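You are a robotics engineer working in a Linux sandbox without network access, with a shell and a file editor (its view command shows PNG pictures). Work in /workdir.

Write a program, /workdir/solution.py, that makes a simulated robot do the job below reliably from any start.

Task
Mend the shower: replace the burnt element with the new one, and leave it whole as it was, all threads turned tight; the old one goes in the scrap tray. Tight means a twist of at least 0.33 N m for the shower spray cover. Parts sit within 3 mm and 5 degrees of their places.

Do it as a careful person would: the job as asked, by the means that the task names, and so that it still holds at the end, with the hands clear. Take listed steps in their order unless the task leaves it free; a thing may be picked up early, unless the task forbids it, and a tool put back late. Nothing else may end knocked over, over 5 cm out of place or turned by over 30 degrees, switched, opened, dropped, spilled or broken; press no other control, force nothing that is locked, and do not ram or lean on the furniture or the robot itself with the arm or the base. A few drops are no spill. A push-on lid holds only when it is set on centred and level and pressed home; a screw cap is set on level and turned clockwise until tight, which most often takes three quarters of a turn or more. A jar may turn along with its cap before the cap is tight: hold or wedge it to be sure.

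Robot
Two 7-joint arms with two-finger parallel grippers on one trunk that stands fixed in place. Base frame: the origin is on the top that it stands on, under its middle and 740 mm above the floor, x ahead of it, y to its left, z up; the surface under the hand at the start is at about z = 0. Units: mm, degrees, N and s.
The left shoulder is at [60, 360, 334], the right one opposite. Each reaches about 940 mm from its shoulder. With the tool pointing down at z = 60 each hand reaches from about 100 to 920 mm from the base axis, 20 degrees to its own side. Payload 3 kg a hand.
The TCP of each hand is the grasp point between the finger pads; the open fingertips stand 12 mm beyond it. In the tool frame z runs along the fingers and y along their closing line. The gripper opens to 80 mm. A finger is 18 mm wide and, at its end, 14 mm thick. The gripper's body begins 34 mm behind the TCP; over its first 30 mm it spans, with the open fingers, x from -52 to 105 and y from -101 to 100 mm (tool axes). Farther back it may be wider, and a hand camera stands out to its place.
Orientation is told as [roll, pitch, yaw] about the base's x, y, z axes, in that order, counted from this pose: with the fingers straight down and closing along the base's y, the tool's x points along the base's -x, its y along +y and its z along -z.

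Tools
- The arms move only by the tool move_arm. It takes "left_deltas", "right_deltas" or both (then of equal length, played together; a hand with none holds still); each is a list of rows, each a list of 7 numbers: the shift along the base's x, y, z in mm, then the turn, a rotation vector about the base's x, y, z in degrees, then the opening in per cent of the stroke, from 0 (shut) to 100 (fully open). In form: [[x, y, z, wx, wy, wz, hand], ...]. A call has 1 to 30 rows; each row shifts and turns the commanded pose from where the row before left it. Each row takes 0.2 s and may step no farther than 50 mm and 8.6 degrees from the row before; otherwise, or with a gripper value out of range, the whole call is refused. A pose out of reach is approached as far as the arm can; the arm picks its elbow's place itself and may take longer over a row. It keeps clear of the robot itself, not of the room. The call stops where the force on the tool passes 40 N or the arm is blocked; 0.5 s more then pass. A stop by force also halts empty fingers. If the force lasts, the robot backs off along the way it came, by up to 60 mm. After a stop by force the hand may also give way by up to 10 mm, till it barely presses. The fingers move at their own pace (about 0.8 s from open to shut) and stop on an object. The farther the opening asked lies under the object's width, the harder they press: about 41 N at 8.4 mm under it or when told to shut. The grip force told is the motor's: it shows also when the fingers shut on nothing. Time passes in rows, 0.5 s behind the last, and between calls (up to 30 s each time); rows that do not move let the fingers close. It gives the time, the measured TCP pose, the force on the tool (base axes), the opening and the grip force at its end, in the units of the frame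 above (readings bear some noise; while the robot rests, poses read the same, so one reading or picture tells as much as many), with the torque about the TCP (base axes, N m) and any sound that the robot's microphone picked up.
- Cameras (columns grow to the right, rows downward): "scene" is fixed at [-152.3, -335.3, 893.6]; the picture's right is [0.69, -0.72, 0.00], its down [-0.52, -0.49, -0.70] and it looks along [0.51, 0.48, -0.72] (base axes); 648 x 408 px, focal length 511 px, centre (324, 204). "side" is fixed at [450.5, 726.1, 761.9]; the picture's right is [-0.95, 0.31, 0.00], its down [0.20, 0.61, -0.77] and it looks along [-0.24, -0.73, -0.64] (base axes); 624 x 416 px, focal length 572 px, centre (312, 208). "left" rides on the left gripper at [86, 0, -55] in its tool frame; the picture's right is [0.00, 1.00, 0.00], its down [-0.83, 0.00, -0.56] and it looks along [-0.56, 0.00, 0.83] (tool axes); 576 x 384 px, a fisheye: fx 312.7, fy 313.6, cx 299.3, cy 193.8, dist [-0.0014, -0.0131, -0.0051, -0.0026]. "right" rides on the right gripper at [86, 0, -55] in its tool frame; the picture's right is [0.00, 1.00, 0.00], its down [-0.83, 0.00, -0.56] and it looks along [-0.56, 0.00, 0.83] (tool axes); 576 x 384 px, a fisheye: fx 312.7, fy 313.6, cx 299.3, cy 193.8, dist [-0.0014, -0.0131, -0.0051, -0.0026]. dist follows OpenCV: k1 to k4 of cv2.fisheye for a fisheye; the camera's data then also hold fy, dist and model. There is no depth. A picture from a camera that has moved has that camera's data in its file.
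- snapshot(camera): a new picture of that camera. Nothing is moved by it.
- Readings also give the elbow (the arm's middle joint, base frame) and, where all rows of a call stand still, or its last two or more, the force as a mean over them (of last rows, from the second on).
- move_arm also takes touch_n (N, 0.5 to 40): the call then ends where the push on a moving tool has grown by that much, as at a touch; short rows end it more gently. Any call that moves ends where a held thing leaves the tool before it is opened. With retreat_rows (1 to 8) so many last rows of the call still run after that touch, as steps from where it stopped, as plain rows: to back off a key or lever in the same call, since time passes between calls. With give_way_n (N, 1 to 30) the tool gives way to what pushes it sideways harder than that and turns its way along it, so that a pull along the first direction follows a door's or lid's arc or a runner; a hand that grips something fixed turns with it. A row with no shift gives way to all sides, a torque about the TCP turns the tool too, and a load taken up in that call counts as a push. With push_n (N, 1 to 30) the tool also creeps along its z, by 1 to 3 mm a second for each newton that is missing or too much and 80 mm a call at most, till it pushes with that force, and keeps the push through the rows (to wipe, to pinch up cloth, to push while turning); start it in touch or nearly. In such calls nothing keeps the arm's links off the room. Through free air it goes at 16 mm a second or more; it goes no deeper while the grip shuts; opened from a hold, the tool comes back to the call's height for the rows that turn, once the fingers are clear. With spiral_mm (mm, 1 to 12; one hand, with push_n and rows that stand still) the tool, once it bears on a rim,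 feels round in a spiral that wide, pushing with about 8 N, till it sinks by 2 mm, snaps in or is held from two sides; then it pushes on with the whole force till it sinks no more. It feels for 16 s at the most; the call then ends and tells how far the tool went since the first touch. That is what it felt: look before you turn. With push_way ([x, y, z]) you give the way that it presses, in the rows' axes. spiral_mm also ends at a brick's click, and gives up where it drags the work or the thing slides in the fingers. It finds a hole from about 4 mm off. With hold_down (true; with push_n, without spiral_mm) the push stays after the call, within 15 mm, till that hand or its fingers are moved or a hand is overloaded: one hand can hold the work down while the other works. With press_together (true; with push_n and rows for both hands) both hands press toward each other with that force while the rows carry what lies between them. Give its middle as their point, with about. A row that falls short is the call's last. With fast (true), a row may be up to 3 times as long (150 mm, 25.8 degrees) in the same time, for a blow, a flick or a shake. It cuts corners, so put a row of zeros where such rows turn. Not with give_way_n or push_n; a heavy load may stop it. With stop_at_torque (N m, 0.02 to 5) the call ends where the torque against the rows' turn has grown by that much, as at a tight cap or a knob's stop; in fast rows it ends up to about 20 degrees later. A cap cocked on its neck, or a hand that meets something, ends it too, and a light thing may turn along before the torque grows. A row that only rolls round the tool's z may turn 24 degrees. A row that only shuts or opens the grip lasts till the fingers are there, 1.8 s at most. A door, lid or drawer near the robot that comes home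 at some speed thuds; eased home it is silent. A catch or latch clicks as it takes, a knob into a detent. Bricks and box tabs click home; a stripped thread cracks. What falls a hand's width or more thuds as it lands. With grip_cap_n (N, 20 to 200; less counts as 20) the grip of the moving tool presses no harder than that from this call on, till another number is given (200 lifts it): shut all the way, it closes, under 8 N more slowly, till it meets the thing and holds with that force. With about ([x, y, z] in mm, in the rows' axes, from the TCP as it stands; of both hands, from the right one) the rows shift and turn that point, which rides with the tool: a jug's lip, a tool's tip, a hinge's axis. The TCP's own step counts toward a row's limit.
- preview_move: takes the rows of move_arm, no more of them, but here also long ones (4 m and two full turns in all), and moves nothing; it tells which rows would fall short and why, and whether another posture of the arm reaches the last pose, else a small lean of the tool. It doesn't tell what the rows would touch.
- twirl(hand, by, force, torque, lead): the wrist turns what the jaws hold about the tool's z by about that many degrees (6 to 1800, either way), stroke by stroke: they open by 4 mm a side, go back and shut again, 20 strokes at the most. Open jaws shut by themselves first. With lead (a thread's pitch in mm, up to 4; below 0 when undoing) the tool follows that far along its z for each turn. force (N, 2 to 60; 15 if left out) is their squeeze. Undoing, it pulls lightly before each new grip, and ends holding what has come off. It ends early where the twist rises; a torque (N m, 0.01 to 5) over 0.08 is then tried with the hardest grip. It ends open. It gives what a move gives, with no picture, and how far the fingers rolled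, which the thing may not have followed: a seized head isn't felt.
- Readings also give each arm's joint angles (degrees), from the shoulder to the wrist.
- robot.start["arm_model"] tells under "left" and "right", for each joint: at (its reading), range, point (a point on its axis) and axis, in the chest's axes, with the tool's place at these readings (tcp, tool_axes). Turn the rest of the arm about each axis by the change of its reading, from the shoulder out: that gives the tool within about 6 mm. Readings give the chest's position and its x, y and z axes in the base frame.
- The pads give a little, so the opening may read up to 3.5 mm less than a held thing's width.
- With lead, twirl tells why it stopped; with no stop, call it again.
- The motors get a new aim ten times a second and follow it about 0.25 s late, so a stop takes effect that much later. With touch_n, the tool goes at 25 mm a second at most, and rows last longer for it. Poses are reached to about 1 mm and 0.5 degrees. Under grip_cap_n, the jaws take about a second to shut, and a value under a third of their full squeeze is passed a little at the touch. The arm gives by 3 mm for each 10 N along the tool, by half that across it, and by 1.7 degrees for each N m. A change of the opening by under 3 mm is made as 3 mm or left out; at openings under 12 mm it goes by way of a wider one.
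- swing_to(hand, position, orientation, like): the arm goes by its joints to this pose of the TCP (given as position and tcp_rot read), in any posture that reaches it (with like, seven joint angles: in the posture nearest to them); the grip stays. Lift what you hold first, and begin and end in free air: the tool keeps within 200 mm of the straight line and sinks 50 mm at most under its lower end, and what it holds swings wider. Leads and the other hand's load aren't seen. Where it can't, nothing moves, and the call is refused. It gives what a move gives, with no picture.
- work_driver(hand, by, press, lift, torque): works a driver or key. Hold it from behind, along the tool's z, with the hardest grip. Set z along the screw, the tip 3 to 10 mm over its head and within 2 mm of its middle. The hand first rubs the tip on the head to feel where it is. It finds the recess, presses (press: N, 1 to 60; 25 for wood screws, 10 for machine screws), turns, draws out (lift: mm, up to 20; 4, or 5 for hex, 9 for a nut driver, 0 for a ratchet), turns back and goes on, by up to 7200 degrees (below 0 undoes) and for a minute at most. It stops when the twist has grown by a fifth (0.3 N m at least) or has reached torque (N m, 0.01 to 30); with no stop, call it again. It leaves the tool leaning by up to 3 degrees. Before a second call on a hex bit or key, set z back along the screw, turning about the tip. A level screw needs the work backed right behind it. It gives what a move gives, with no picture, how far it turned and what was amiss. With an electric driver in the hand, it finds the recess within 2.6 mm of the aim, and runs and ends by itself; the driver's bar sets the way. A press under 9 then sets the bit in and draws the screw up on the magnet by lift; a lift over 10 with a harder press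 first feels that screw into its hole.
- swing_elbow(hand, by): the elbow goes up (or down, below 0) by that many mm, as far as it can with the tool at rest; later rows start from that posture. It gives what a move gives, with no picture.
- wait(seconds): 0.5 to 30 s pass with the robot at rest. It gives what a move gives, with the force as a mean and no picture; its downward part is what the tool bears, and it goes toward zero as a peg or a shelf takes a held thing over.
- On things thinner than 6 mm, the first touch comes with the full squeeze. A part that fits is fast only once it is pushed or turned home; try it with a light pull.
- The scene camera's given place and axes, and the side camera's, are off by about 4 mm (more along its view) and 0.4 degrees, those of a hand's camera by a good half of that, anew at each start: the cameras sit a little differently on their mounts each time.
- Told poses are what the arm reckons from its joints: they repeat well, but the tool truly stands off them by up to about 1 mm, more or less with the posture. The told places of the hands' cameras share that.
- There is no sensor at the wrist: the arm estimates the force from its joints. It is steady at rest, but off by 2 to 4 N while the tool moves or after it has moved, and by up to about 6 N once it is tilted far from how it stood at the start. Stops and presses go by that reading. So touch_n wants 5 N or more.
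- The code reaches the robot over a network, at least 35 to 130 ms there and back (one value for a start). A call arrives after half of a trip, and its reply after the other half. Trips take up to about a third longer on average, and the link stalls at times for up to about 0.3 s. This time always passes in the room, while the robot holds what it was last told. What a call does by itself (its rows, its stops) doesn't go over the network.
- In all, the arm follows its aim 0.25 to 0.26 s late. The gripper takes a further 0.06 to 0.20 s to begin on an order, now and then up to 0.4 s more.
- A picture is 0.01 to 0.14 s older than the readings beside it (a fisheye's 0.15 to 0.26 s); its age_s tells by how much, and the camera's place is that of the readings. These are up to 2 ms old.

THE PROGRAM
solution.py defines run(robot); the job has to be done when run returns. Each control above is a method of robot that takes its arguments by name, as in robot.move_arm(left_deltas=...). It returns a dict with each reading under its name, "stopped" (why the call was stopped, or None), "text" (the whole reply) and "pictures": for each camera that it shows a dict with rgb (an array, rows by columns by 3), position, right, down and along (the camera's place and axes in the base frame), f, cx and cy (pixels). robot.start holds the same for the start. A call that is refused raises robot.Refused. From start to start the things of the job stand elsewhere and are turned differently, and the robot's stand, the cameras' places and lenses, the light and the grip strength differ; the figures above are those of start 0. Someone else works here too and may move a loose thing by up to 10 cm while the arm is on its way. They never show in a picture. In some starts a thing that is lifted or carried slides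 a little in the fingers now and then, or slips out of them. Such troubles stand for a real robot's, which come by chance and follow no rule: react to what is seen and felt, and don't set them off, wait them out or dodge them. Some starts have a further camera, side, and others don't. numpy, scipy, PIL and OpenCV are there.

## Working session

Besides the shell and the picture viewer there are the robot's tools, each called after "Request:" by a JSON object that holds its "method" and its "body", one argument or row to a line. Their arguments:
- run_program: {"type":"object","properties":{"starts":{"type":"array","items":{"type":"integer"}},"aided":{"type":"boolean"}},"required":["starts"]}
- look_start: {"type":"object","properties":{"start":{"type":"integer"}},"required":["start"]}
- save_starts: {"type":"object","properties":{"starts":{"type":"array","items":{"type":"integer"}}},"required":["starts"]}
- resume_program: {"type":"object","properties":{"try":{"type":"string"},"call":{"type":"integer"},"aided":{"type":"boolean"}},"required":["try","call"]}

Start 0 reads:
t: 0.0
left_position: [626.7, 281.0, 368.1]
left_tcp_rot: [0.0, 0.0, 0.0]
left_wrist_force: [0.0, 0.0, 0.0]
left_ft_torque: [0.0, 0.0, 0.0]
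left_gripper_width: 80.0
left_grasp_force: 0.0
left_joint angles: [4.0, 2.8, 4.0, 109.7, -0.2, 67.5, 8.1]
left_elbow: [157.1, 347.0, 646.0]
right_position: [651.7, -224.4, 437.2]
right_tcp_rot: [0.0, 0.0, 0.0]
right_wrist_force: [0.0, 0.0, 0.0]
right_ft_torque: [0.0, 0.0, 0.0]
right_gripper_width: 80.0
right_grasp_force: 0.0
right_joint angles: [7.9, 8.2, 5.4, 92.6, -0.8, 79.2, 13.4]
right_elbow: [184.1, -335.0, 635.1]
chest position: [0.1, 0.1, 333.9]
chest axes: [[1.0, 0.0, 0.0], [0.0, 1.0, 0.0], [0.0, 0.0, 1.0]]
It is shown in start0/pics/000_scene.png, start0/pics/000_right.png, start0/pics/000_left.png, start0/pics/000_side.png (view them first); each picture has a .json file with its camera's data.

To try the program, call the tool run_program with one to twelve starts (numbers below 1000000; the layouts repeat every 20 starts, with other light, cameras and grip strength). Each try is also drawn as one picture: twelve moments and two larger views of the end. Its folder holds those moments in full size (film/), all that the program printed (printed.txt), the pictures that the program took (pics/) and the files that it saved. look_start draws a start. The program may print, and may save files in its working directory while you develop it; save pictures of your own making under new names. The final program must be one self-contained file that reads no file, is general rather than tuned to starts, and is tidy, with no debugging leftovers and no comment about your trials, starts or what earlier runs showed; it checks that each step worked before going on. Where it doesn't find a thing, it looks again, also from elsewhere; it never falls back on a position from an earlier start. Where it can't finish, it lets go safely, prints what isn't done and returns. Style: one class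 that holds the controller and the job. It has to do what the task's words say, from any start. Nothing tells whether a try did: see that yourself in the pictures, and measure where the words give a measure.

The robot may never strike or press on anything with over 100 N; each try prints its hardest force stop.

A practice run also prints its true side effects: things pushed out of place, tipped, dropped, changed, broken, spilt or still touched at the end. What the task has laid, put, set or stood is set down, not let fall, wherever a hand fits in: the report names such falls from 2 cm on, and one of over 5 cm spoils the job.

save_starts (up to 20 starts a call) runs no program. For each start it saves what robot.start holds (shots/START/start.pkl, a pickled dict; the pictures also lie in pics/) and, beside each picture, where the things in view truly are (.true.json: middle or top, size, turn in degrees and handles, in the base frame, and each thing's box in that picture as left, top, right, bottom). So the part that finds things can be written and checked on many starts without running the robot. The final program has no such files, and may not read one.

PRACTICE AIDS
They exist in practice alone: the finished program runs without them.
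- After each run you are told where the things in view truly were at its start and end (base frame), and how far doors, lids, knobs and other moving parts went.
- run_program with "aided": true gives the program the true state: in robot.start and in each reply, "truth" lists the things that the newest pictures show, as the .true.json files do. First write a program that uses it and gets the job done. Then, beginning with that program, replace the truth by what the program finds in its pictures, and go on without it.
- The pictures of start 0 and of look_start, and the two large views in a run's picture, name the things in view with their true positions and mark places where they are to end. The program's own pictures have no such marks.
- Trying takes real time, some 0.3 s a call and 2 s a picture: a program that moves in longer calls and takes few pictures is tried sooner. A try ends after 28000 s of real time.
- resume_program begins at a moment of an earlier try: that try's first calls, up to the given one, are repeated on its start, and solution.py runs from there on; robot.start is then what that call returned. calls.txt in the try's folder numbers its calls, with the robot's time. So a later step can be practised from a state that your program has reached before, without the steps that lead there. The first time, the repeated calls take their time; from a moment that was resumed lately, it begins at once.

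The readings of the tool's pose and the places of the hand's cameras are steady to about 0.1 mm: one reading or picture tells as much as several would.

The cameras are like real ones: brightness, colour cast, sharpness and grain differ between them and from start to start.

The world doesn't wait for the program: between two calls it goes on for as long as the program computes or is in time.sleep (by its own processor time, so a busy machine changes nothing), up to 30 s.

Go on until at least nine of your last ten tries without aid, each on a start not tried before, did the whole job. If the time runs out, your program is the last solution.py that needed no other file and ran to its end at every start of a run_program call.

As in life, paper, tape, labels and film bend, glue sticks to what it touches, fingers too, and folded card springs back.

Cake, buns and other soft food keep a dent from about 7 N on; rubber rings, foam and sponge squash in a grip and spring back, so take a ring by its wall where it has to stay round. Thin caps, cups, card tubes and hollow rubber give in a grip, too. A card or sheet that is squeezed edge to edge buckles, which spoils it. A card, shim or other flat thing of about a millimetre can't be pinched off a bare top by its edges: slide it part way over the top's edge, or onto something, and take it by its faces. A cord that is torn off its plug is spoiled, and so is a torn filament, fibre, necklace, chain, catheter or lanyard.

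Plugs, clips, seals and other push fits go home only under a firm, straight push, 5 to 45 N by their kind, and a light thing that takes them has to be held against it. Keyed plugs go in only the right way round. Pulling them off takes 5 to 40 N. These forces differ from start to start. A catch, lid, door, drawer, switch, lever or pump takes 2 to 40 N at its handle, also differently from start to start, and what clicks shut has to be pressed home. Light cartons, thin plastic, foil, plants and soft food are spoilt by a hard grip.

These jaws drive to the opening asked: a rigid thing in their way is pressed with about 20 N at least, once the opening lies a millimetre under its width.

```bash
cd /workdir; ls -laR . | head -50; cat start0/pics/*.json; nproc; free -g; python3 -c "import cv2, scipy, numpy; print(cv2.__version__, scipy.__version__, numpy.__version__)"; pip list 2>/dev/null
```

```text
.:
total 16
drwxr-xr-x  4 agent agent 4096 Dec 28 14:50 .
drwxr-xr-x 22 root  root  4096 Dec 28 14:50 ..
drwxr-xr-x  2 agent agent 4096 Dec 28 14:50 pics
drwxr-xr-x  3 agent agent 4096 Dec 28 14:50 start0

./pics:
total 8
drwxr-xr-x 2 agent agent 4096 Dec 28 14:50 .
drwxr-xr-x 4 agent agent 4096 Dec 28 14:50 ..

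./start0:
total 12
drwxr-xr-x 3 agent agent 4096 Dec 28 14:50 .
drwxr-xr-x 4 agent agent 4096 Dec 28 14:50 ..
drwxr-xr-x 2 agent agent 4096 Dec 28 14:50 pics

./start0/pics:
total 1228
drwxr-xr-x 2 agent agent   4096 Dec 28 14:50 .
drwxr-xr-x 3 agent agent   4096 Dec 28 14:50 ..
-rw-r--r-- 1 agent agent    271 Jan  1  1970 000_left.json
-rw-r--r-- 1 agent agent 230089 Jan  1  1970 000_left.png
-rw-r--r-- 1 agent agent    270 Jan  1  1970 000_right.json
-rw-r--r-- 1 agent agent 247025 Jan  1  1970 000_right.png
-rw-r--r-- 1 agent agent    197 Jan  1  1970 000_scene.json
-rw-r--r-- 1 agent agent 342614 Jan  1  1970 000_scene.png
-rw-r--r-- 1 agent agent    192 Jan  1  1970 000_side.json
-rw-r--r-- 1 agent agent 404560 Jan  1  1970 000_side.png
{"position": [541.6, 281.1, 422.3], "right": [-0.0005, 1.0, 0.0001], "down": [0.8271, 0.0003, 0.5621], "along": [0.5621, 0.0004, -0.8271], "f": 312.7, "cx": 299.3, "cy": 193.8, "fy": 313.6, "dist": [-0.0014, -0.0131, -0.0051, -0.0026], "model": "fisheye", "age_s": 0.236}{"position": [566.1, -224.0, 491.2], "right": [-0.0006, 1.0, -0.0], "down": [0.8272, 0.0005, 0.5619], "along": [0.5619, 0.0003, -0.8272], "f": 312.7, "cx": 299.3, "cy": 193.8, "fy": 313.6, "dist": [-0.0014, -0.0131, -0.0051, -0.0026], "model": "fisheye", "age_s": 0.218}{"position": [-152.3, -335.3, 893.6], "right": [0.6907, -0.7232, 0.0], "down": [-0.5174, -0.4941, -0.6987], "along": [0.5053, 0.4826, -0.7154], "f": 511.4, "cx": 324.0, "cy": 204.0, "age_s": 0.046}{"position": [450.5, 726.1, 761.9], "right": [-0.95, 0.3124, 0.0], "down": [0.1997, 0.6073, -0.769], "along": [-0.2402, -0.7305, -0.6393], "f": 571.5, "cx": 312.0, "cy": 208.0, "age_s": 0.038}2
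               total        used        free      shared  buff/cache   available
Mem:               3           0           3           0           0           3
Swap:              0           0           0
4.12.0 1.16.1 2.3.5
```

View /workdir/start0/pics/000_scene.png

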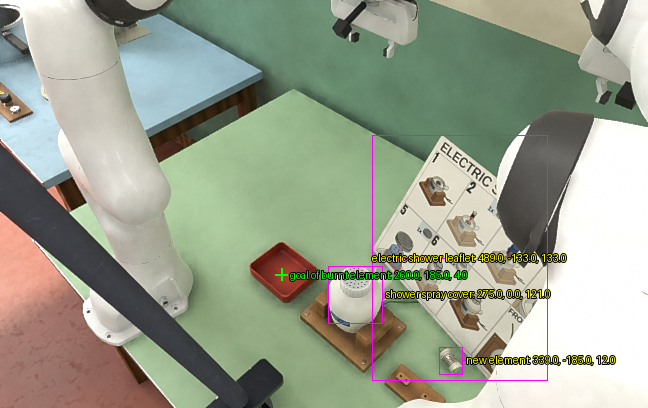

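View /workdir/start0/pics/000_right.png

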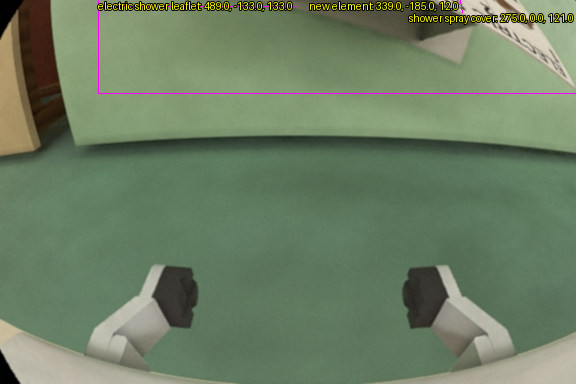

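View /workdir/start0/pics/000_left.png

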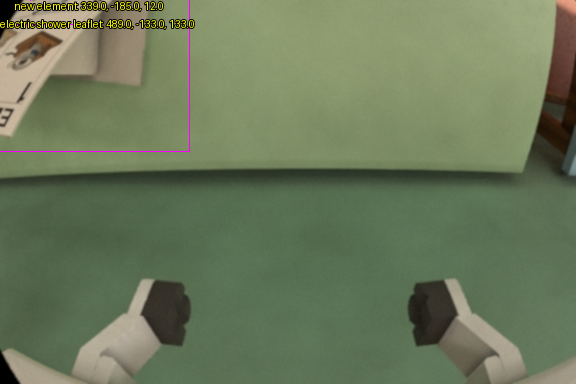

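View /workdir/start0/pics/000_side.png

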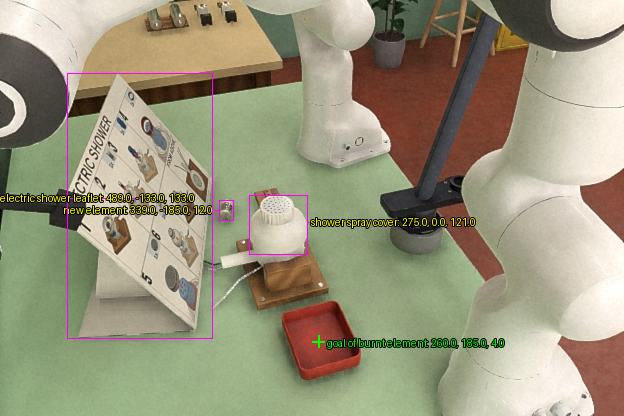

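Request:
{"method": "save_starts", "body": {
  "starts": [0,1,2,3,4,5,6,7,8,9,10,11,12,13,14,15,16,17,18,19]
}}

```text
shots/0: start.pkl, pics/000_scene.true.json, pics/000_right.true.json, pics/000_left.true.json, pics/000_side.true.json
shots/1: start.pkl, pics/000_scene.true.json, pics/000_right.true.json, pics/000_left.true.json, pics/000_side.true.json
shots/2: start.pkl, pics/000_scene.true.json, pics/000_right.true.json, pics/000_left.true.json, pics/000_side.true.json
shots/3: start.pkl, pics/000_scene.true.json, pics/000_right.true.json, pics/000_left.true.json, pics/000_side.true.json
shots/4: start.pkl, pics/000_scene.true.json, pics/000_right.true.json, pics/000_left.true.json, pics/000_side.true.json
shots/5: start.pkl, pics/000_scene.true.json, pics/000_right.true.json, pics/000_left.true.json, pics/000_side.true.json
shots/6: start.pkl, pics/000_scene.true.json, pics/000_right.true.json, pics/000_left.true.json, pics/000_side.true.json
shots/7: start.pkl, pics/000_scene.true.json, pics/000_right.true.json, pics/000_left.true.json, pics/000_side.true.json
shots/8: start.pkl, pics/000_scene.true.json, pics/000_right.true.json, pics/000_left.true.json, pics/000_side.true.json
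shots/9: start.pkl, pics/000_scene.true.json, pics/000_right.true.json, pics/000_left.true.json, pics/000_side.true.json
shots/10: start.pkl, pics/000_scene.true.json, pics/000_right.true.json, pics/000_left.true.json, pics/000_side.true.json
shots/11: start.pkl, pics/000_scene.true.json, pics/000_right.true.json, pics/000_left.true.json, pics/000_side.true.json
shots/12: start.pkl, pics/000_scene.true.json, pics/000_right.true.json, pics/000_left.true.json, pics/000_side.true.json
shots/13: start.pkl, pics/000_scene.true.json, pics/000_right.true.json, pics/000_left.true.json, pics/000_side.true.json
shots/14: start.pkl, pics/000_scene.true.json, pics/000_right.true.json, pics/000_left.true.json, pics/000_side.true.json
shots/15: start.pkl, pics/000_scene.true.json, pics/000_right.true.json, pics/000_left.true.json, pics/000_side.true.json
shots/16: start.pkl, pics/000_scene.true.json, pics/000_right.true.json, pics/000_left.true.json, pics/000_side.true.json
shots/17: start.pkl, pics/000_scene.true.json, pics/000_right.true.json, pics/000_left.true.json, pics/000_side.true.json
shots/18: start.pkl, pics/000_scene.true.json, pics/000_right.true.json, pics/000_left.true.json, pics/000_side.true.json
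shots/19: start.pkl, pics/000_scene.true.json, pics/000_right.true.json, pics/000_left.true.json, pics/000_side.true.json
```

```bash
cd /workdir; ls shots/0 shots/0/pics; cat shots/0/pics/000_scene.true.json; echo; python3 -c "
import pickle, numpy as np
d=pickle.load(open('shots/0/start.pkl','rb'))
for k,v in d.items():
    if k!='pictures': print(k, ':', v)
    else:
        for c,p in v.items(): print(c, {a:(b.shape if hasattr(b,'shape') else b) for a,b in p.items()})
"; for i in $(seq 0 19); do python3 - <<EOF
import json,glob,pickle
d=pickle.load(open('shots/$i/start.pkl','rb'))
print($i, list(d['pictures']), d['left_position'], d['right_position'], d['chest position'])
t=json.load(open('shots/$i/pics/000_scene.true.json'))
for x in (t if isinstance(t,list) else t.get('things',t)): print('   ',x)
EOF
done
```

```text
shots/0:
pics
start.pkl

shots/0/pics:
000_left.json
000_left.png
000_left.true.json
000_right.json
000_right.png
000_right.true.json
000_scene.json
000_scene.png
000_scene.true.json
000_side.json
000_side.png
000_side.true.json
{"time_s": 0.0, "things": [{"name": "new element", "centre": [339.0, -185.0, 12.0], "size": [23.0, 23.0, 47.0], "yaw": 160.0, "tilt": 90, "foot_top_z": [-3.0, 26.0], "box": [439, 347, 462, 374]}, {"name": "shower spray cover", "centre": [275.0, 0.0, 121.0], "size": [101.0, 101.0, 67.0], "yaw": -90.0, "tilt": 0, "foot_top_z": [87.0, 154.0], "box": [328, 266, 382, 323]}, {"name": "scrap", "top": [260.0, 185.0, 4.0], "size": [114.0, 94.0], "yaw": -90.0}, {"name": "electric shower leaflet", "centre": [489.0, -133.0, 133.0], "size": [420.0, 193.0, 265.0], "yaw": -104.0, "tilt": 0, "foot_top_z": [0.0, 265.0], "box": [372, 135, 547, 380]}]}
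stopped : None
text : t: 0.0
left_position: [626.7, 281.0, 368.1]
left_tcp_rot: [0.0, 0.0, 0.0]
left_wrist_force: [0.0, 0.0, 0.0]
left_ft_torque: [0.0, 0.0, 0.0]
left_gripper_width: 80.0
left_grasp_force: 0.0
left_joint angles: [4.0, 2.8, 4.0, 109.7, -0.2, 67.5, 8.1]
left_elbow: [157.1, 347.0, 646.0]
right_position: [651.7, -224.4, 437.2]
right_tcp_rot: [0.0, 0.0, 0.0]
right_wrist_force: [0.0, 0.0, 0.0]
right_ft_torque: [0.0, 0.0, 0.0]
right_gripper_width: 80.0
right_grasp_force: 0.0
right_joint angles: [7.9, 8.2, 5.4, 92.6, -0.8, 79.2, 13.4]
right_elbow: [184.1, -335.0, 635.1]
chest position: [0.1, 0.1, 333.9]
chest axes: [[1.0, 0.0, 0.0], [0.0, 1.0, 0.0], [0.0, 0.0, 1.0]]
t : 0.0
left_position : [626.7, 281.0, 368.1]
left_tcp_rot : [0.0, 0.0, 0.0]
left_wrist_force : [0.0, 0.0, 0.0]
left_ft_torque : [0.0, 0.0, 0.0]
left_gripper_width : 80.0
left_grasp_force : 0.0
left_joint angles : [4.0, 2.8, 4.0, 109.7, -0.2, 67.5, 8.1]
left_elbow : [157.1, 347.0, 646.0]
right_position : [651.7, -224.4, 437.2]
right_tcp_rot : [0.0, 0.0, 0.0]
right_wrist_force : [0.0, 0.0, 0.0]
right_ft_torque : [0.0, 0.0, 0.0]
right_gripper_width : 80.0
right_grasp_force : 0.0
right_joint angles : [7.9, 8.2, 5.4, 92.6, -0.8, 79.2, 13.4]
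right_elbow : [184.1, -335.0, 635.1]
chest position : [0.1, 0.1, 333.9]
chest axes : [[1.0, 0.0, 0.0], [0.0, 1.0, 0.0], [0.0, 0.0, 1.0]]
scene {'position': (3,), 'right': (3,), 'down': (3,), 'along': (3,), 'f': 511.4, 'cx': 324.0, 'cy': 204.0, 'age_s': 0.046, 'rgb': (408, 648, 3)}
right {'position': (3,), 'right': (3,), 'down': (3,), 'along': (3,), 'f': 312.7, 'cx': 299.3, 'cy': 193.8, 'fy': 313.6, 'dist': (4,), 'model': 'fisheye', 'age_s': 0.218, 'rgb': (384, 576, 3)}
left {'position': (3,), 'right': (3,), 'down': (3,), 'along': (3,), 'f': 312.7, 'cx': 299.3, 'cy': 193.8, 'fy': 313.6, 'dist': (4,), 'model': 'fisheye', 'age_s': 0.236, 'rgb': (384, 576, 3)}
side {'position': (3,), 'right': (3,), 'down': (3,), 'along': (3,), 'f': 571.5, 'cx': 312.0, 'cy': 208.0, 'age_s': 0.038, 'rgb': (416, 624, 3)}
arm_model : {'left': {'at': [4.01, 2.8, 4.0, 109.66, -0.21, 67.53, 8.1], 'range': [[-164.0, 164.0], [-99.0, 99.0], [-164.0, 164.0], [6.0, 174.0], [-164.0, 164.0], [-33.0, 179.0], [-209.0, 119.0]], 'point': [[60.0, 360.0, 0.0], [60.0, 360.0, 0.0], [75.4, 358.9, 315.7], [157.0, 347.4, 311.6], [539.6, 293.4, 241.2], [539.6, 293.4, 241.2], [626.7, 281.0, 134.2]], 'axis': [[0.0, 0.0, -1.0], [0.07, 0.9975, 0.0], [-0.0488, 0.0034, -0.9988], [0.1393, 0.9902, -0.0034], [-0.915, 0.1301, 0.382], [0.1407, 0.9901, -0.0001], [-0.0001, 0.0001, 1.0]], 'slides': [False, False, False, False, False, False, False], 'tcp': [626.7, 281.0, 34.2], 'tool_axes': [[-1.0, -0.0001, -0.0001], [-0.0001, 1.0, -0.0001], [0.0001, -0.0001, -1.0]]}, 'right': {'at': [7.88, 8.17, 5.45, 92.65, -0.79, 79.22, 13.41], 'range': [[-164.0, 164.0], [-99.0, 99.0], [-164.0, 164.0], [6.0, 174.0], [-164.0, 164.0], [-33.0, 179.0], [-209.0, 119.0]], 'point': [[60.0, -360.0, 0.0], [60.0, -360.0, 0.0], [104.5, -353.8, 312.8], [183.9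, -334.9, 301.2], [566.1, -244.9, 310.4], [566.1, -244.9, 310.4], [651.7, -224.5, 203.3]], 'axis': [[0.0, 0.0, 1.0], [-0.1371, 0.9906, 0.0], [0.1408, 0.0195, 0.9899], [-0.2296, 0.9732, 0.0135], [0.9555, 0.228, -0.1871], [-0.2321, 0.9727, -0.0001], [-0.0001, -0.0001, -1.0]], 'slides': [False, False, False, False, False, False, False], 'tcp': [651.7, -224.5, 103.3], 'tool_axes': [[-1.0, -0.0001, 0.0001], [-0.0001, 1.0, -0.0001], [-0.0001, -0.0001, -1.0]]}}
0 ['scene', 'right', 'left', 'side'] [626.7, 281.0, 368.1] [651.7, -224.4, 437.2] [0.1, 0.1, 333.9]
    {'name': 'new element', 'centre': [339.0, -185.0, 12.0], 'size': [23.0, 23.0, 47.0], 'yaw': 160.0, 'tilt': 90, 'foot_top_z': [-3.0, 26.0], 'box': [439, 347, 462, 374]}
    {'name': 'shower spray cover', 'centre': [275.0, 0.0, 121.0], 'size': [101.0, 101.0, 67.0], 'yaw': -90.0, 'tilt': 0, 'foot_top_z': [87.0, 154.0], 'box': [328, 266, 382, 323]}
    {'name': 'scrap', 'top': [260.0, 185.0, 4.0], 'size': [114.0, 94.0], 'yaw': -90.0}
    {'name': 'electric shower leaflet', 'centre': [489.0, -133.0, 133.0], 'size': [420.0, 193.0, 265.0], 'yaw': -104.0, 'tilt': 0, 'foot_top_z': [0.0, 265.0], 'box': [372, 135, 547, 380]}
1 ['scene', 'right', 'left', 'side'] [515.1, 258.8, 341.7] [524.4, -249.0, 419.5] [0.1, 0.2, 334.0]
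    {'name': 'new element', 'centre': [304.0, -244.0, 12.0], 'size': [23.0, 23.0, 47.0], 'yaw': -52.0, 'tilt': 90, 'foot_top_z': [-2.0, 25.0], 'box': [269, 146, 290, 165]}
    {'name': 'shower spray cover', 'centre': [275.0, 0.0, 121.0], 'size': [101.0, 101.0, 67.0], 'yaw': -90.0, 'tilt': 0, 'foot_top_z': [87.0, 154.0], 'box': [287, 179, 348, 242]}
    {'name': 'scrap', 'top': [260.0, 185.0, 4.0], 'size': [114.0, 94.0], 'yaw': -90.0}
    {'name': 'electric shower leaflet', 'centre': [604.0, 23.0, 133.0], 'size': [420.0, 193.0, 265.0], 'yaw': -91.0, 'tilt': 0, 'foot_top_z': [0.0, 265.0], 'box': [13, 209, 197, 408]}
    {'name': 'scrap tray', 'centre': [260.0, 185.0, 15.0], 'size': [120.0, 100.0, 30.0], 'yaw': -90.0, 'tilt': 0, 'foot_top_z': [0.0, 30.0], 'box': [315, 292, 394, 377]}
2 ['scene', 'right', 'left', 'side'] [560.1, 217.1, 370.6] [644.1, -252.9, 343.1] [0.0, -0.2, 333.9]
    {'name': 'new element', 'centre': [202.0, -95.0, 12.0], 'size': [23.0, 23.0, 47.0], 'yaw': 136.0, 'tilt': 90, 'foot_top_z': [0.0, 23.0], 'box': [363, 351, 389, 365]}
    {'name': 'shower spray cover', 'centre': [275.0, 0.0, 121.0], 'size': [101.0, 101.0, 67.0], 'yaw': -90.0, 'tilt': 0, 'foot_top_z': [87.0, 154.0], 'box': [338, 248, 392, 305]}
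    {'name': 'scrap', 'top': [260.0, 185.0, 4.0], 'size': [114.0, 94.0], 'yaw': -90.0}
    {'name': 'electric shower leaflet', 'centre': [553.0, -60.0, 133.0], 'size': [420.0, 193.0, 265.0], 'yaw': -107.0, 'tilt': 0, 'foot_top_z': [0.0, 265.0], 'box': [374, 83, 567, 333]}
3 ['scene', 'right', 'left', 'side'] [457.2, 382.5, 348.8] [485.1, 5.3, 424.7] [0.2, -0.0, 333.9]
    {'name': 'new element', 'centre': [175.0, -62.0, 12.0], 'size': [23.0, 23.0, 47.0], 'yaw': 70.0, 'tilt': 90, 'foot_top_z': [0.0, 23.0], 'box': [352, 321, 372, 342]}
    {'name': 'shower spray cover', 'centre': [275.0, 100.0, 121.0], 'size': [101.0, 101.0, 67.0], 'yaw': -90.0, 'tilt': 0, 'foot_top_z': [87.0, 154.0], 'box': [300, 218, 346, 265]}
    {'name': 'scrap', 'top': [260.0, 285.0, 4.0], 'size': [114.0, 94.0], 'yaw': -90.0}
    {'name': 'electric shower leaflet', 'centre': [527.0, 131.0, 133.0], 'size': [420.0, 193.0, 265.0], 'yaw': -99.0, 'tilt': 0, 'foot_top_z': [0.0, 265.0], 'box': [278, 67, 464, 259]}
    {'name': 'scrap tray', 'centre': [260.0, 285.0, 15.0], 'size': [120.0, 100.0, 30.0], 'yaw': -90.0, 'tilt': 0, 'foot_top_z': [0.0, 30.0], 'box': [222, 209, 284, 262]}
4 ['scene', 'right', 'left', 'side'] [478.9, 76.9, 437.1] [470.1, -341.6, 436.1] [-0.1, 0.1, 334.1]
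    {'name': 'new element', 'centre': [297.0, -151.0, 12.0], 'size': [23.0, 23.0, 47.0], 'yaw': -77.0, 'tilt': 90, 'foot_top_z': [0.0, 23.0], 'box': [332, 242, 345, 256]}
    {'name': 'shower spray cover', 'centre': [225.0, -50.0, 121.0], 'size': [101.0, 101.0, 67.0], 'yaw': -90.0, 'tilt': 0, 'foot_top_z': [87.0, 154.0], 'box': [304, 252, 350, 299]}
    {'name': 'scrap', 'top': [210.0, 135.0, 4.0], 'size': [114.0, 94.0], 'yaw': -90.0}
    {'name': 'electric shower leaflet', 'centre': [491.0, -13.0, 133.0], 'size': [420.0, 193.0, 265.0], 'yaw': -74.0, 'tilt': 0, 'foot_top_z': [0.0, 265.0], 'box': [141, 108, 321, 318]}
5 ['scene', 'right', 'left', 'side'] [551.1, 147.7, 433.4] [513.3, -387.6, 347.8] [0.1, -0.2, 333.9]
    {'name': 'new element', 'centre': [279.0, 14.0, 11.0], 'size': [23.0, 23.0, 47.0], 'yaw': 90.0, 'tilt': 90, 'foot_top_z': [-5.0, 27.0], 'box': [250, 304, 274, 324]}
    {'name': 'shower spray cover', 'centre': [275.0, -100.0, 121.0], 'size': [101.0, 101.0, 67.0], 'yaw': -90.0, 'tilt': 0, 'foot_top_z': [87.0, 154.0], 'box': [282, 207, 343, 268]}
    {'name': 'scrap', 'top': [260.0, 85.0, 4.0], 'size': [114.0, 94.0], 'yaw': -90.0}
    {'name': 'electric shower leaflet', 'centre': [577.0, -41.0, 133.0], 'size': [420.0, 193.0, 265.0], 'yaw': -70.0, 'tilt': 0, 'foot_top_z': [0.0, 265.0], 'box': [82, 72, 278, 271]}
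6 ['scene', 'right', 'left', 'side'] [403.7, 407.6, 426.1] [514.7, 8.8, 355.2] [-0.1, -0.1, 333.9]
    {'name': 'new element', 'centre': [227.0, -141.0, 19.0], 'size': [23.0, 23.0, 47.0], 'yaw': -117.0, 'tilt': 112, 'foot_top_z': [-4.0, 42.0], 'box': [392, 340, 413, 357]}
    {'name': 'shower spray cover', 'centre': [275.0, 100.0, 121.0], 'size': [101.0, 101.0, 67.0], 'yaw': -90.0, 'tilt': 0, 'foot_top_z': [87.0, 154.0], 'box': [319, 227, 362, 271]}
    {'name': 'scrap', 'top': [260.0, 285.0, 4.0], 'size': [114.0, 94.0], 'yaw': -90.0}
    {'name': 'electric shower leaflet', 'centre': [631.0, 231.0, 133.0], 'size': [420.0, 193.0, 265.0], 'yaw': -97.0, 'tilt': 0, 'foot_top_z': [0.0, 265.0], 'box': [323, 47, 473, 232]}
7 ['scene', 'right', 'left', 'side'] [582.7, 310.5, 435.7] [546.2, -177.3, 330.5] [0.1, -0.1, 334.1]
    {'name': 'new element', 'centre': [242.0, 114.0, 11.0], 'size': [23.0, 23.0, 47.0], 'yaw': 90.0, 'tilt': 90, 'foot_top_z': [-3.0, 25.0], 'box': [329, 267, 349, 273]}
    {'name': 'shower spray cover', 'centre': [275.0, 0.0, 121.0], 'size': [101.0, 101.0, 67.0], 'yaw': -90.0, 'tilt': 0, 'foot_top_z': [87.0, 154.0], 'box': [295, 192, 336, 234]}
    {'name': 'scrap', 'top': [260.0, 185.0, 4.0], 'size': [114.0, 94.0], 'yaw': -90.0}
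    {'name': 'electric shower leaflet', 'centre': [566.0, -8.0, 133.0], 'size': [420.0, 193.0, 265.0], 'yaw': -89.0, 'tilt': 0, 'foot_top_z': [0.0, 265.0], 'box': [156, 143, 249, 334]}
8 ['scene', 'right', 'left', 'side'] [503.7, 259.7, 339.5] [481.8, -191.8, 383.1] [0.1, 0.0, 334.0]
    {'name': 'new element', 'centre': [170.0, -152.0, 12.0], 'size': [23.0, 23.0, 47.0], 'yaw': -88.0, 'tilt': 90, 'foot_top_z': [0.0, 23.0], 'box': [391, 215, 402, 233]}
    {'name': 'shower spray cover', 'centre': [275.0, 0.0, 121.0], 'size': [101.0, 101.0, 67.0], 'yaw': -90.0, 'tilt': 0, 'foot_top_z': [87.0, 154.0], 'box': [316, 195, 370, 249]}
    {'name': 'scrap', 'top': [260.0, 185.0, 4.0], 'size': [114.0, 94.0], 'yaw': -90.0}
    {'name': 'electric shower leaflet', 'centre': [652.0, -29.0, 133.0], 'size': [420.0, 193.0, 265.0], 'yaw': -94.0, 'tilt': 0, 'foot_top_z': [0.0, 265.0], 'box': [37, 103, 243, 322]}
    {'name': 'scrap tray', 'centre': [260.0, 185.0, 15.0], 'size': [120.0, 100.0, 30.0], 'yaw': -90.0, 'tilt': 0, 'foot_top_z': [0.0, 30.0], 'box': [305, 300, 372, 370]}
9 ['scene', 'right', 'left', 'side'] [480.1, 241.8, 335.1] [622.8, -226.2, 422.6] [0.0, 0.1, 334.1]
    {'name': 'new element', 'centre': [166.0, -98.0, 12.0], 'size': [23.0, 23.0, 47.0], 'yaw': 158.0, 'tilt': 90, 'foot_top_z': [0.0, 23.0], 'box': [380, 215, 404, 231]}
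    {'name': 'shower spray cover', 'centre': [275.0, 0.0, 121.0], 'size': [101.0, 101.0, 67.0], 'yaw': -90.0, 'tilt': 0, 'foot_top_z': [87.0, 154.0], 'box': [309, 185, 366, 243]}
    {'name': 'scrap', 'top': [260.0, 185.0, 4.0], 'size': [114.0, 94.0], 'yaw': -90.0}
    {'name': 'electric shower leaflet', 'centre': [595.0, 53.0, 133.0], 'size': [420.0, 193.0, 265.0], 'yaw': -72.0, 'tilt': 0, 'foot_top_z': [0.0, 265.0], 'box': [81, 144, 231, 389]}
    {'name': 'scrap tray', 'centre': [260.0, 185.0, 15.0], 'size': [120.0, 100.0, 30.0], 'yaw': -90.0, 'tilt': 0, 'foot_top_z': [0.0, 30.0], 'box': [313, 299, 380, 370]}
10 ['scene', 'right', 'left', 'side'] [534.8, 406.3, 338.4] [608.5, -114.9, 365.5] [0.1, -0.0, 334.0]
    {'name': 'new element', 'centre': [239.0, -138.0, 12.0], 'size': [23.0, 23.0, 47.0], 'yaw': -59.0, 'tilt': 90, 'foot_top_z': [0.0, 23.0], 'box': [410, 352, 435, 370]}
    {'name': 'shower spray cover', 'centre': [225.0, 50.0, 121.0], 'size': [101.0, 101.0, 67.0], 'yaw': -90.0, 'tilt': 0, 'foot_top_z': [87.0, 154.0], 'box': [331, 256, 380, 307]}
    {'name': 'scrap', 'top': [210.0, 235.0, 4.0], 'size': [114.0, 94.0], 'yaw': -90.0}
    {'name': 'electric shower leaflet', 'centre': [470.0, -28.0, 133.0], 'size': [420.0, 193.0, 265.0], 'yaw': -105.0, 'tilt': 0, 'foot_top_z': [0.0, 265.0], 'box': [372, 116, 558, 360]}
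11 ['scene', 'right', 'left', 'side'] [600.2, 325.0, 369.3] [542.4, -279.8, 430.6] [0.1, 0.0, 334.2]
    {'name': 'new element', 'centre': [337.0, -190.0, 12.0], 'size': [23.0, 23.0, 47.0], 'yaw': 106.0, 'tilt': 90, 'foot_top_z': [0.0, 23.0], 'box': [323, 334, 338, 366]}
    {'name': 'shower spray cover', 'centre': [275.0, 0.0, 121.0], 'size': [101.0, 101.0, 67.0], 'yaw': -90.0, 'tilt': 0, 'foot_top_z': [87.0, 154.0], 'box': [292, 188, 350, 248]}
    {'name': 'scrap', 'top': [260.0, 185.0, 4.0], 'size': [114.0, 94.0], 'yaw': -90.0}
    {'name': 'electric shower leaflet', 'centre': [644.0, 18.0, 133.0], 'size': [420.0, 193.0, 265.0], 'yaw': -91.0, 'tilt': 0, 'foot_top_z': [0.0, 265.0], 'box': [460, 158, 631, 408]}
12 ['scene', 'right', 'left', 'side'] [457.4, 162.0, 402.7] [497.8, -142.5, 374.6] [0.0, 0.2, 334.2]
    {'name': 'new element', 'centre': [56.0, -147.0, 12.0], 'size': [23.0, 23.0, 47.0], 'yaw': -57.0, 'tilt': 90, 'foot_top_z': [0.0, 23.0], 'box': [341, 351, 366, 368]}
    {'name': 'shower spray cover', 'centre': [175.0, 0.0, 121.0], 'size': [101.0, 101.0, 67.0], 'yaw': -90.0, 'tilt': 0, 'foot_top_z': [87.0, 154.0], 'box': [321, 226, 369, 276]}
    {'name': 'scrap', 'top': [160.0, 185.0, 4.0], 'size': [114.0, 94.0], 'yaw': -90.0}
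    {'name': 'electric shower leaflet', 'centre': [514.0, -91.0, 133.0], 'size': [420.0, 193.0, 265.0], 'yaw': -98.0, 'tilt': 0, 'foot_top_z': [0.0, 265.0], 'box': [381, 86, 545, 296]}
13 ['scene', 'right', 'left', 'side'] [467.2, 491.8, 385.3] [484.9, 19.4, 429.7] [0.2, 0.1, 334.1]
    {'name': 'new element', 'centre': [348.0, -38.0, 12.0], 'size': [23.0, 23.0, 47.0], 'yaw': 109.0, 'tilt': 90, 'foot_top_z': [0.0, 23.0], 'box': [413, 345, 443, 366]}
    {'name': 'shower spray cover', 'centre': [275.0, 100.0, 121.0], 'size': [101.0, 101.0, 67.0], 'yaw': -90.0, 'tilt': 0, 'foot_top_z': [87.0, 154.0], 'box': [310, 268, 371, 332]}
    {'name': 'scrap', 'top': [260.0, 285.0, 4.0], 'size': [114.0, 94.0], 'yaw': -90.0}
    {'name': 'electric shower leaflet', 'centre': [541.0, 50.0, 133.0], 'size': [420.0, 193.0, 265.0], 'yaw': -108.0, 'tilt': 0, 'foot_top_z': [0.0, 265.0], 'box': [352, 106, 587, 375]}
14 ['scene', 'right', 'left', 'side'] [615.3, 213.6, 384.1] [595.3, -294.9, 376.7] [0.2, 0.1, 334.0]
    {'name': 'new element', 'centre': [128.0, -46.0, 12.0], 'size': [23.0, 23.0, 47.0], 'yaw': 137.0, 'tilt': 90, 'foot_top_z': [0.0, 23.0], 'box': [339, 325, 360, 336]}
    {'name': 'shower spray cover', 'centre': [225.0, -50.0, 121.0], 'size': [101.0, 101.0, 67.0], 'yaw': -90.0, 'tilt': 0, 'foot_top_z': [87.0, 154.0], 'box': [361, 257, 407, 304]}
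    {'name': 'scrap', 'top': [210.0, 135.0, 4.0], 'size': [114.0, 94.0], 'yaw': -90.0}
    {'name': 'electric shower leaflet', 'centre': [507.0, 57.0, 133.0], 'size': [420.0, 193.0, 265.0], 'yaw': -108.0, 'tilt': 0, 'foot_top_z': [0.0, 265.0], 'box': [358, 108, 474, 285]}
15 ['scene', 'right', 'left', 'side'] [542.3, 177.3, 337.1] [535.6, -294.1, 378.8] [-0.0, 0.1, 334.1]
    {'name': 'new element', 'centre': [169.0, -82.0, 12.0], 'size': [23.0, 23.0, 47.0], 'yaw': 48.0, 'tilt': 90, 'foot_top_z': [0.0, 23.0], 'box': [355, 233, 370, 248]}
    {'name': 'shower spray cover', 'centre': [275.0, -50.0, 121.0], 'size': [101.0, 101.0, 67.0], 'yaw': -90.0, 'tilt': 0, 'foot_top_z': [87.0, 154.0], 'box': [338, 175, 375, 213]}
    {'name': 'scrap', 'top': [260.0, 135.0, 4.0], 'size': [114.0, 94.0], 'yaw': -90.0}
    {'name': 'electric shower leaflet', 'centre': [512.0, -117.0, 133.0], 'size': [420.0, 193.0, 265.0], 'yaw': -97.0, 'tilt': 0, 'foot_top_z': [0.0, 265.0], 'box': [308, 55, 479, 179]}
    {'name': 'scrap tray', 'centre': [260.0, 135.0, 15.0], 'size': [120.0, 100.0, 30.0], 'yaw': -90.0, 'tilt': 0, 'foot_top_z': [0.0, 30.0], 'box': [268, 187, 313, 224]}
16 ['scene', 'right', 'left', 'side'] [530.5, 196.0, 399.9] [595.0, -179.6, 428.0] [0.0, -0.0, 333.9]
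    {'name': 'new element', 'centre': [306.0, -141.0, 12.0], 'size': [23.0, 23.0, 47.0], 'yaw': 10.0, 'tilt': 90, 'foot_top_z': [-4.0, 27.0], 'box': [435, 345, 463, 370]}
    {'name': 'shower spray cover', 'centre': [275.0, 0.0, 121.0], 'size': [101.0, 101.0, 67.0], 'yaw': -90.0, 'tilt': 0, 'foot_top_z': [87.0, 154.0], 'box': [359, 253, 417, 313]}
    {'name': 'scrap', 'top': [260.0, 185.0, 4.0], 'size': [114.0, 94.0], 'yaw': -90.0}
    {'name': 'electric shower leaflet', 'centre': [541.0, 107.0, 133.0], 'size': [420.0, 193.0, 265.0], 'yaw': -97.0, 'tilt': 0, 'foot_top_z': [0.0, 265.0], 'box': [356, 64, 536, 308]}
17 ['scene', 'right', 'left', 'side'] [513.6, -43.6, 339.4] [370.2, -554.8, 364.7] [-0.1, 0.0, 333.8]
    {'name': 'new element', 'centre': [350.0, -152.0, 21.0], 'size': [23.0, 23.0, 47.0], 'yaw': 48.0, 'tilt': 119, 'foot_top_z': [-4.0, 46.0], 'box': [328, 228, 349, 247]}
    {'name': 'shower spray cover', 'centre': [275.0, -200.0, 121.0], 'size': [101.0, 101.0, 67.0], 'yaw': -90.0, 'tilt': 0, 'foot_top_z': [87.0, 154.0], 'box': [273, 192, 320, 241]}
    {'name': 'scrap', 'top': [260.0, -15.0, 4.0], 'size': [114.0, 94.0], 'yaw': -90.0}
    {'name': 'electric shower leaflet', 'centre': [598.0, -330.0, 133.0], 'size': [420.0, 193.0, 265.0], 'yaw': -109.0, 'tilt': 0, 'foot_top_z': [0.0, 265.0], 'box': [284, 257, 542, 408]}
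    {'name': 'scrap tray', 'centre': [260.0, -15.0, 15.0], 'size': [120.0, 100.0, 30.0], 'yaw': -90.0, 'tilt': 0, 'foot_top_z': [0.0, 30.0], 'box': [306, 156, 362, 208]}
18 ['scene', 'right', 'left', 'side'] [466.6, 294.6, 370.7] [501.5, -133.0, 419.6] [-0.0, 0.0, 334.0]
    {'name': 'new element', 'centre': [261.0, -58.0, 11.0], 'size': [23.0, 23.0, 47.0], 'yaw': -78.0, 'tilt': 90, 'foot_top_z': [-5.0, 27.0], 'box': [271, 314, 295, 330]}
    {'name': 'shower spray cover', 'centre': [275.0, 50.0, 121.0], 'size': [101.0, 101.0, 67.0], 'yaw': -90.0, 'tilt': 0, 'foot_top_z': [87.0, 154.0], 'box': [249, 229, 296, 276]}
    {'name': 'scrap', 'top': [260.0, 235.0, 4.0], 'size': [114.0, 94.0], 'yaw': -90.0}
    {'name': 'electric shower leaflet', 'centre': [549.0, 165.0, 133.0], 'size': [420.0, 193.0, 265.0], 'yaw': -74.0, 'tilt': 0, 'foot_top_z': [0.0, 265.0], 'box': [287, 113, 453, 298]}
    {'name': 'scrap tray', 'centre': [260.0, 235.0, 15.0], 'size': [120.0, 100.0, 30.0], 'yaw': -90.0, 'tilt': 0, 'foot_top_z': [0.0, 30.0], 'box': [222, 223, 263, 265]}
19 ['scene', 'right', 'left', 'side'] [512.6, 205.3, 432.7] [570.2, -243.2, 391.5] [-0.2, 0.0, 334.0]
    {'name': 'new element', 'centre': [164.0, -174.0, 12.0], 'size': [23.0, 23.0, 47.0], 'yaw': 169.0, 'tilt': 90, 'foot_top_z': [0.0, 23.0], 'box': [229, 311, 256, 334]}
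    {'name': 'shower spray cover', 'centre': [275.0, 0.0, 121.0], 'size': [101.0, 101.0, 67.0], 'yaw': -90.0, 'tilt': 0, 'foot_top_z': [87.0, 154.0], 'box': [316, 200, 376, 262]}
    {'name': 'scrap', 'top': [260.0, 185.0, 4.0], 'size': [114.0, 94.0], 'yaw': -90.0}
    {'name': 'electric shower leaflet', 'centre': [520.0, 29.0, 133.0], 'size': [420.0, 193.0, 265.0], 'yaw': -85.0, 'tilt': 0, 'foot_top_z': [0.0, 265.0], 'box': [403, 172, 562, 408]}
```

```bash
cd /workdir; mkdir -p tools v; cat > tools/mont.py <<'EOF'
import sys, cv2, numpy as np
def montage(ims, cols, labels=None):
    h=max(i.shape[0] for i in ims); w=max(i.shape[1] for i in ims)
    rows=(len(ims)+cols-1)//cols
    out=np.zeros((rows*h,cols*w,3),np.uint8)
    for k,i in enumerate(ims):
        r,c=divmod(k,cols); out[r*h:r*h+i.shape[0],c*w:c*w+i.shape[1]]=i
        if labels: cv2.putText(out,str(labels[k]),(c*w+4,r*h+16),0,0.55,(0,255,255),2)
    return out
if __name__=='__main__':
    out,cols,sc=sys.argv[1],int(sys.argv[2]),float(sys.argv[3])
    fs=sys.argv[4:]
    ims=[cv2.resize(cv2.imread(f),None,fx=sc,fy=sc,interpolation=cv2.INTER_CUBIC if sc>1 else cv2.INTER_AREA) for f in fs]
    cv2.imwrite(out,montage(ims,cols,[f[-26:] for f in fs]))
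EOF
python3 tools/mont.py v/a.png 3 1 $(for i in 1 2 3 4 5 6 7 8 9; do echo shots/$i/pics/000_scene.png; done); python3 tools/mont.py v/b.png 3 1 $(for i in 10 11 12 13 14 15 16 17 18 19; do echo shots/$i/pics/000_scene.png; done)
```

```text
(no output)
```

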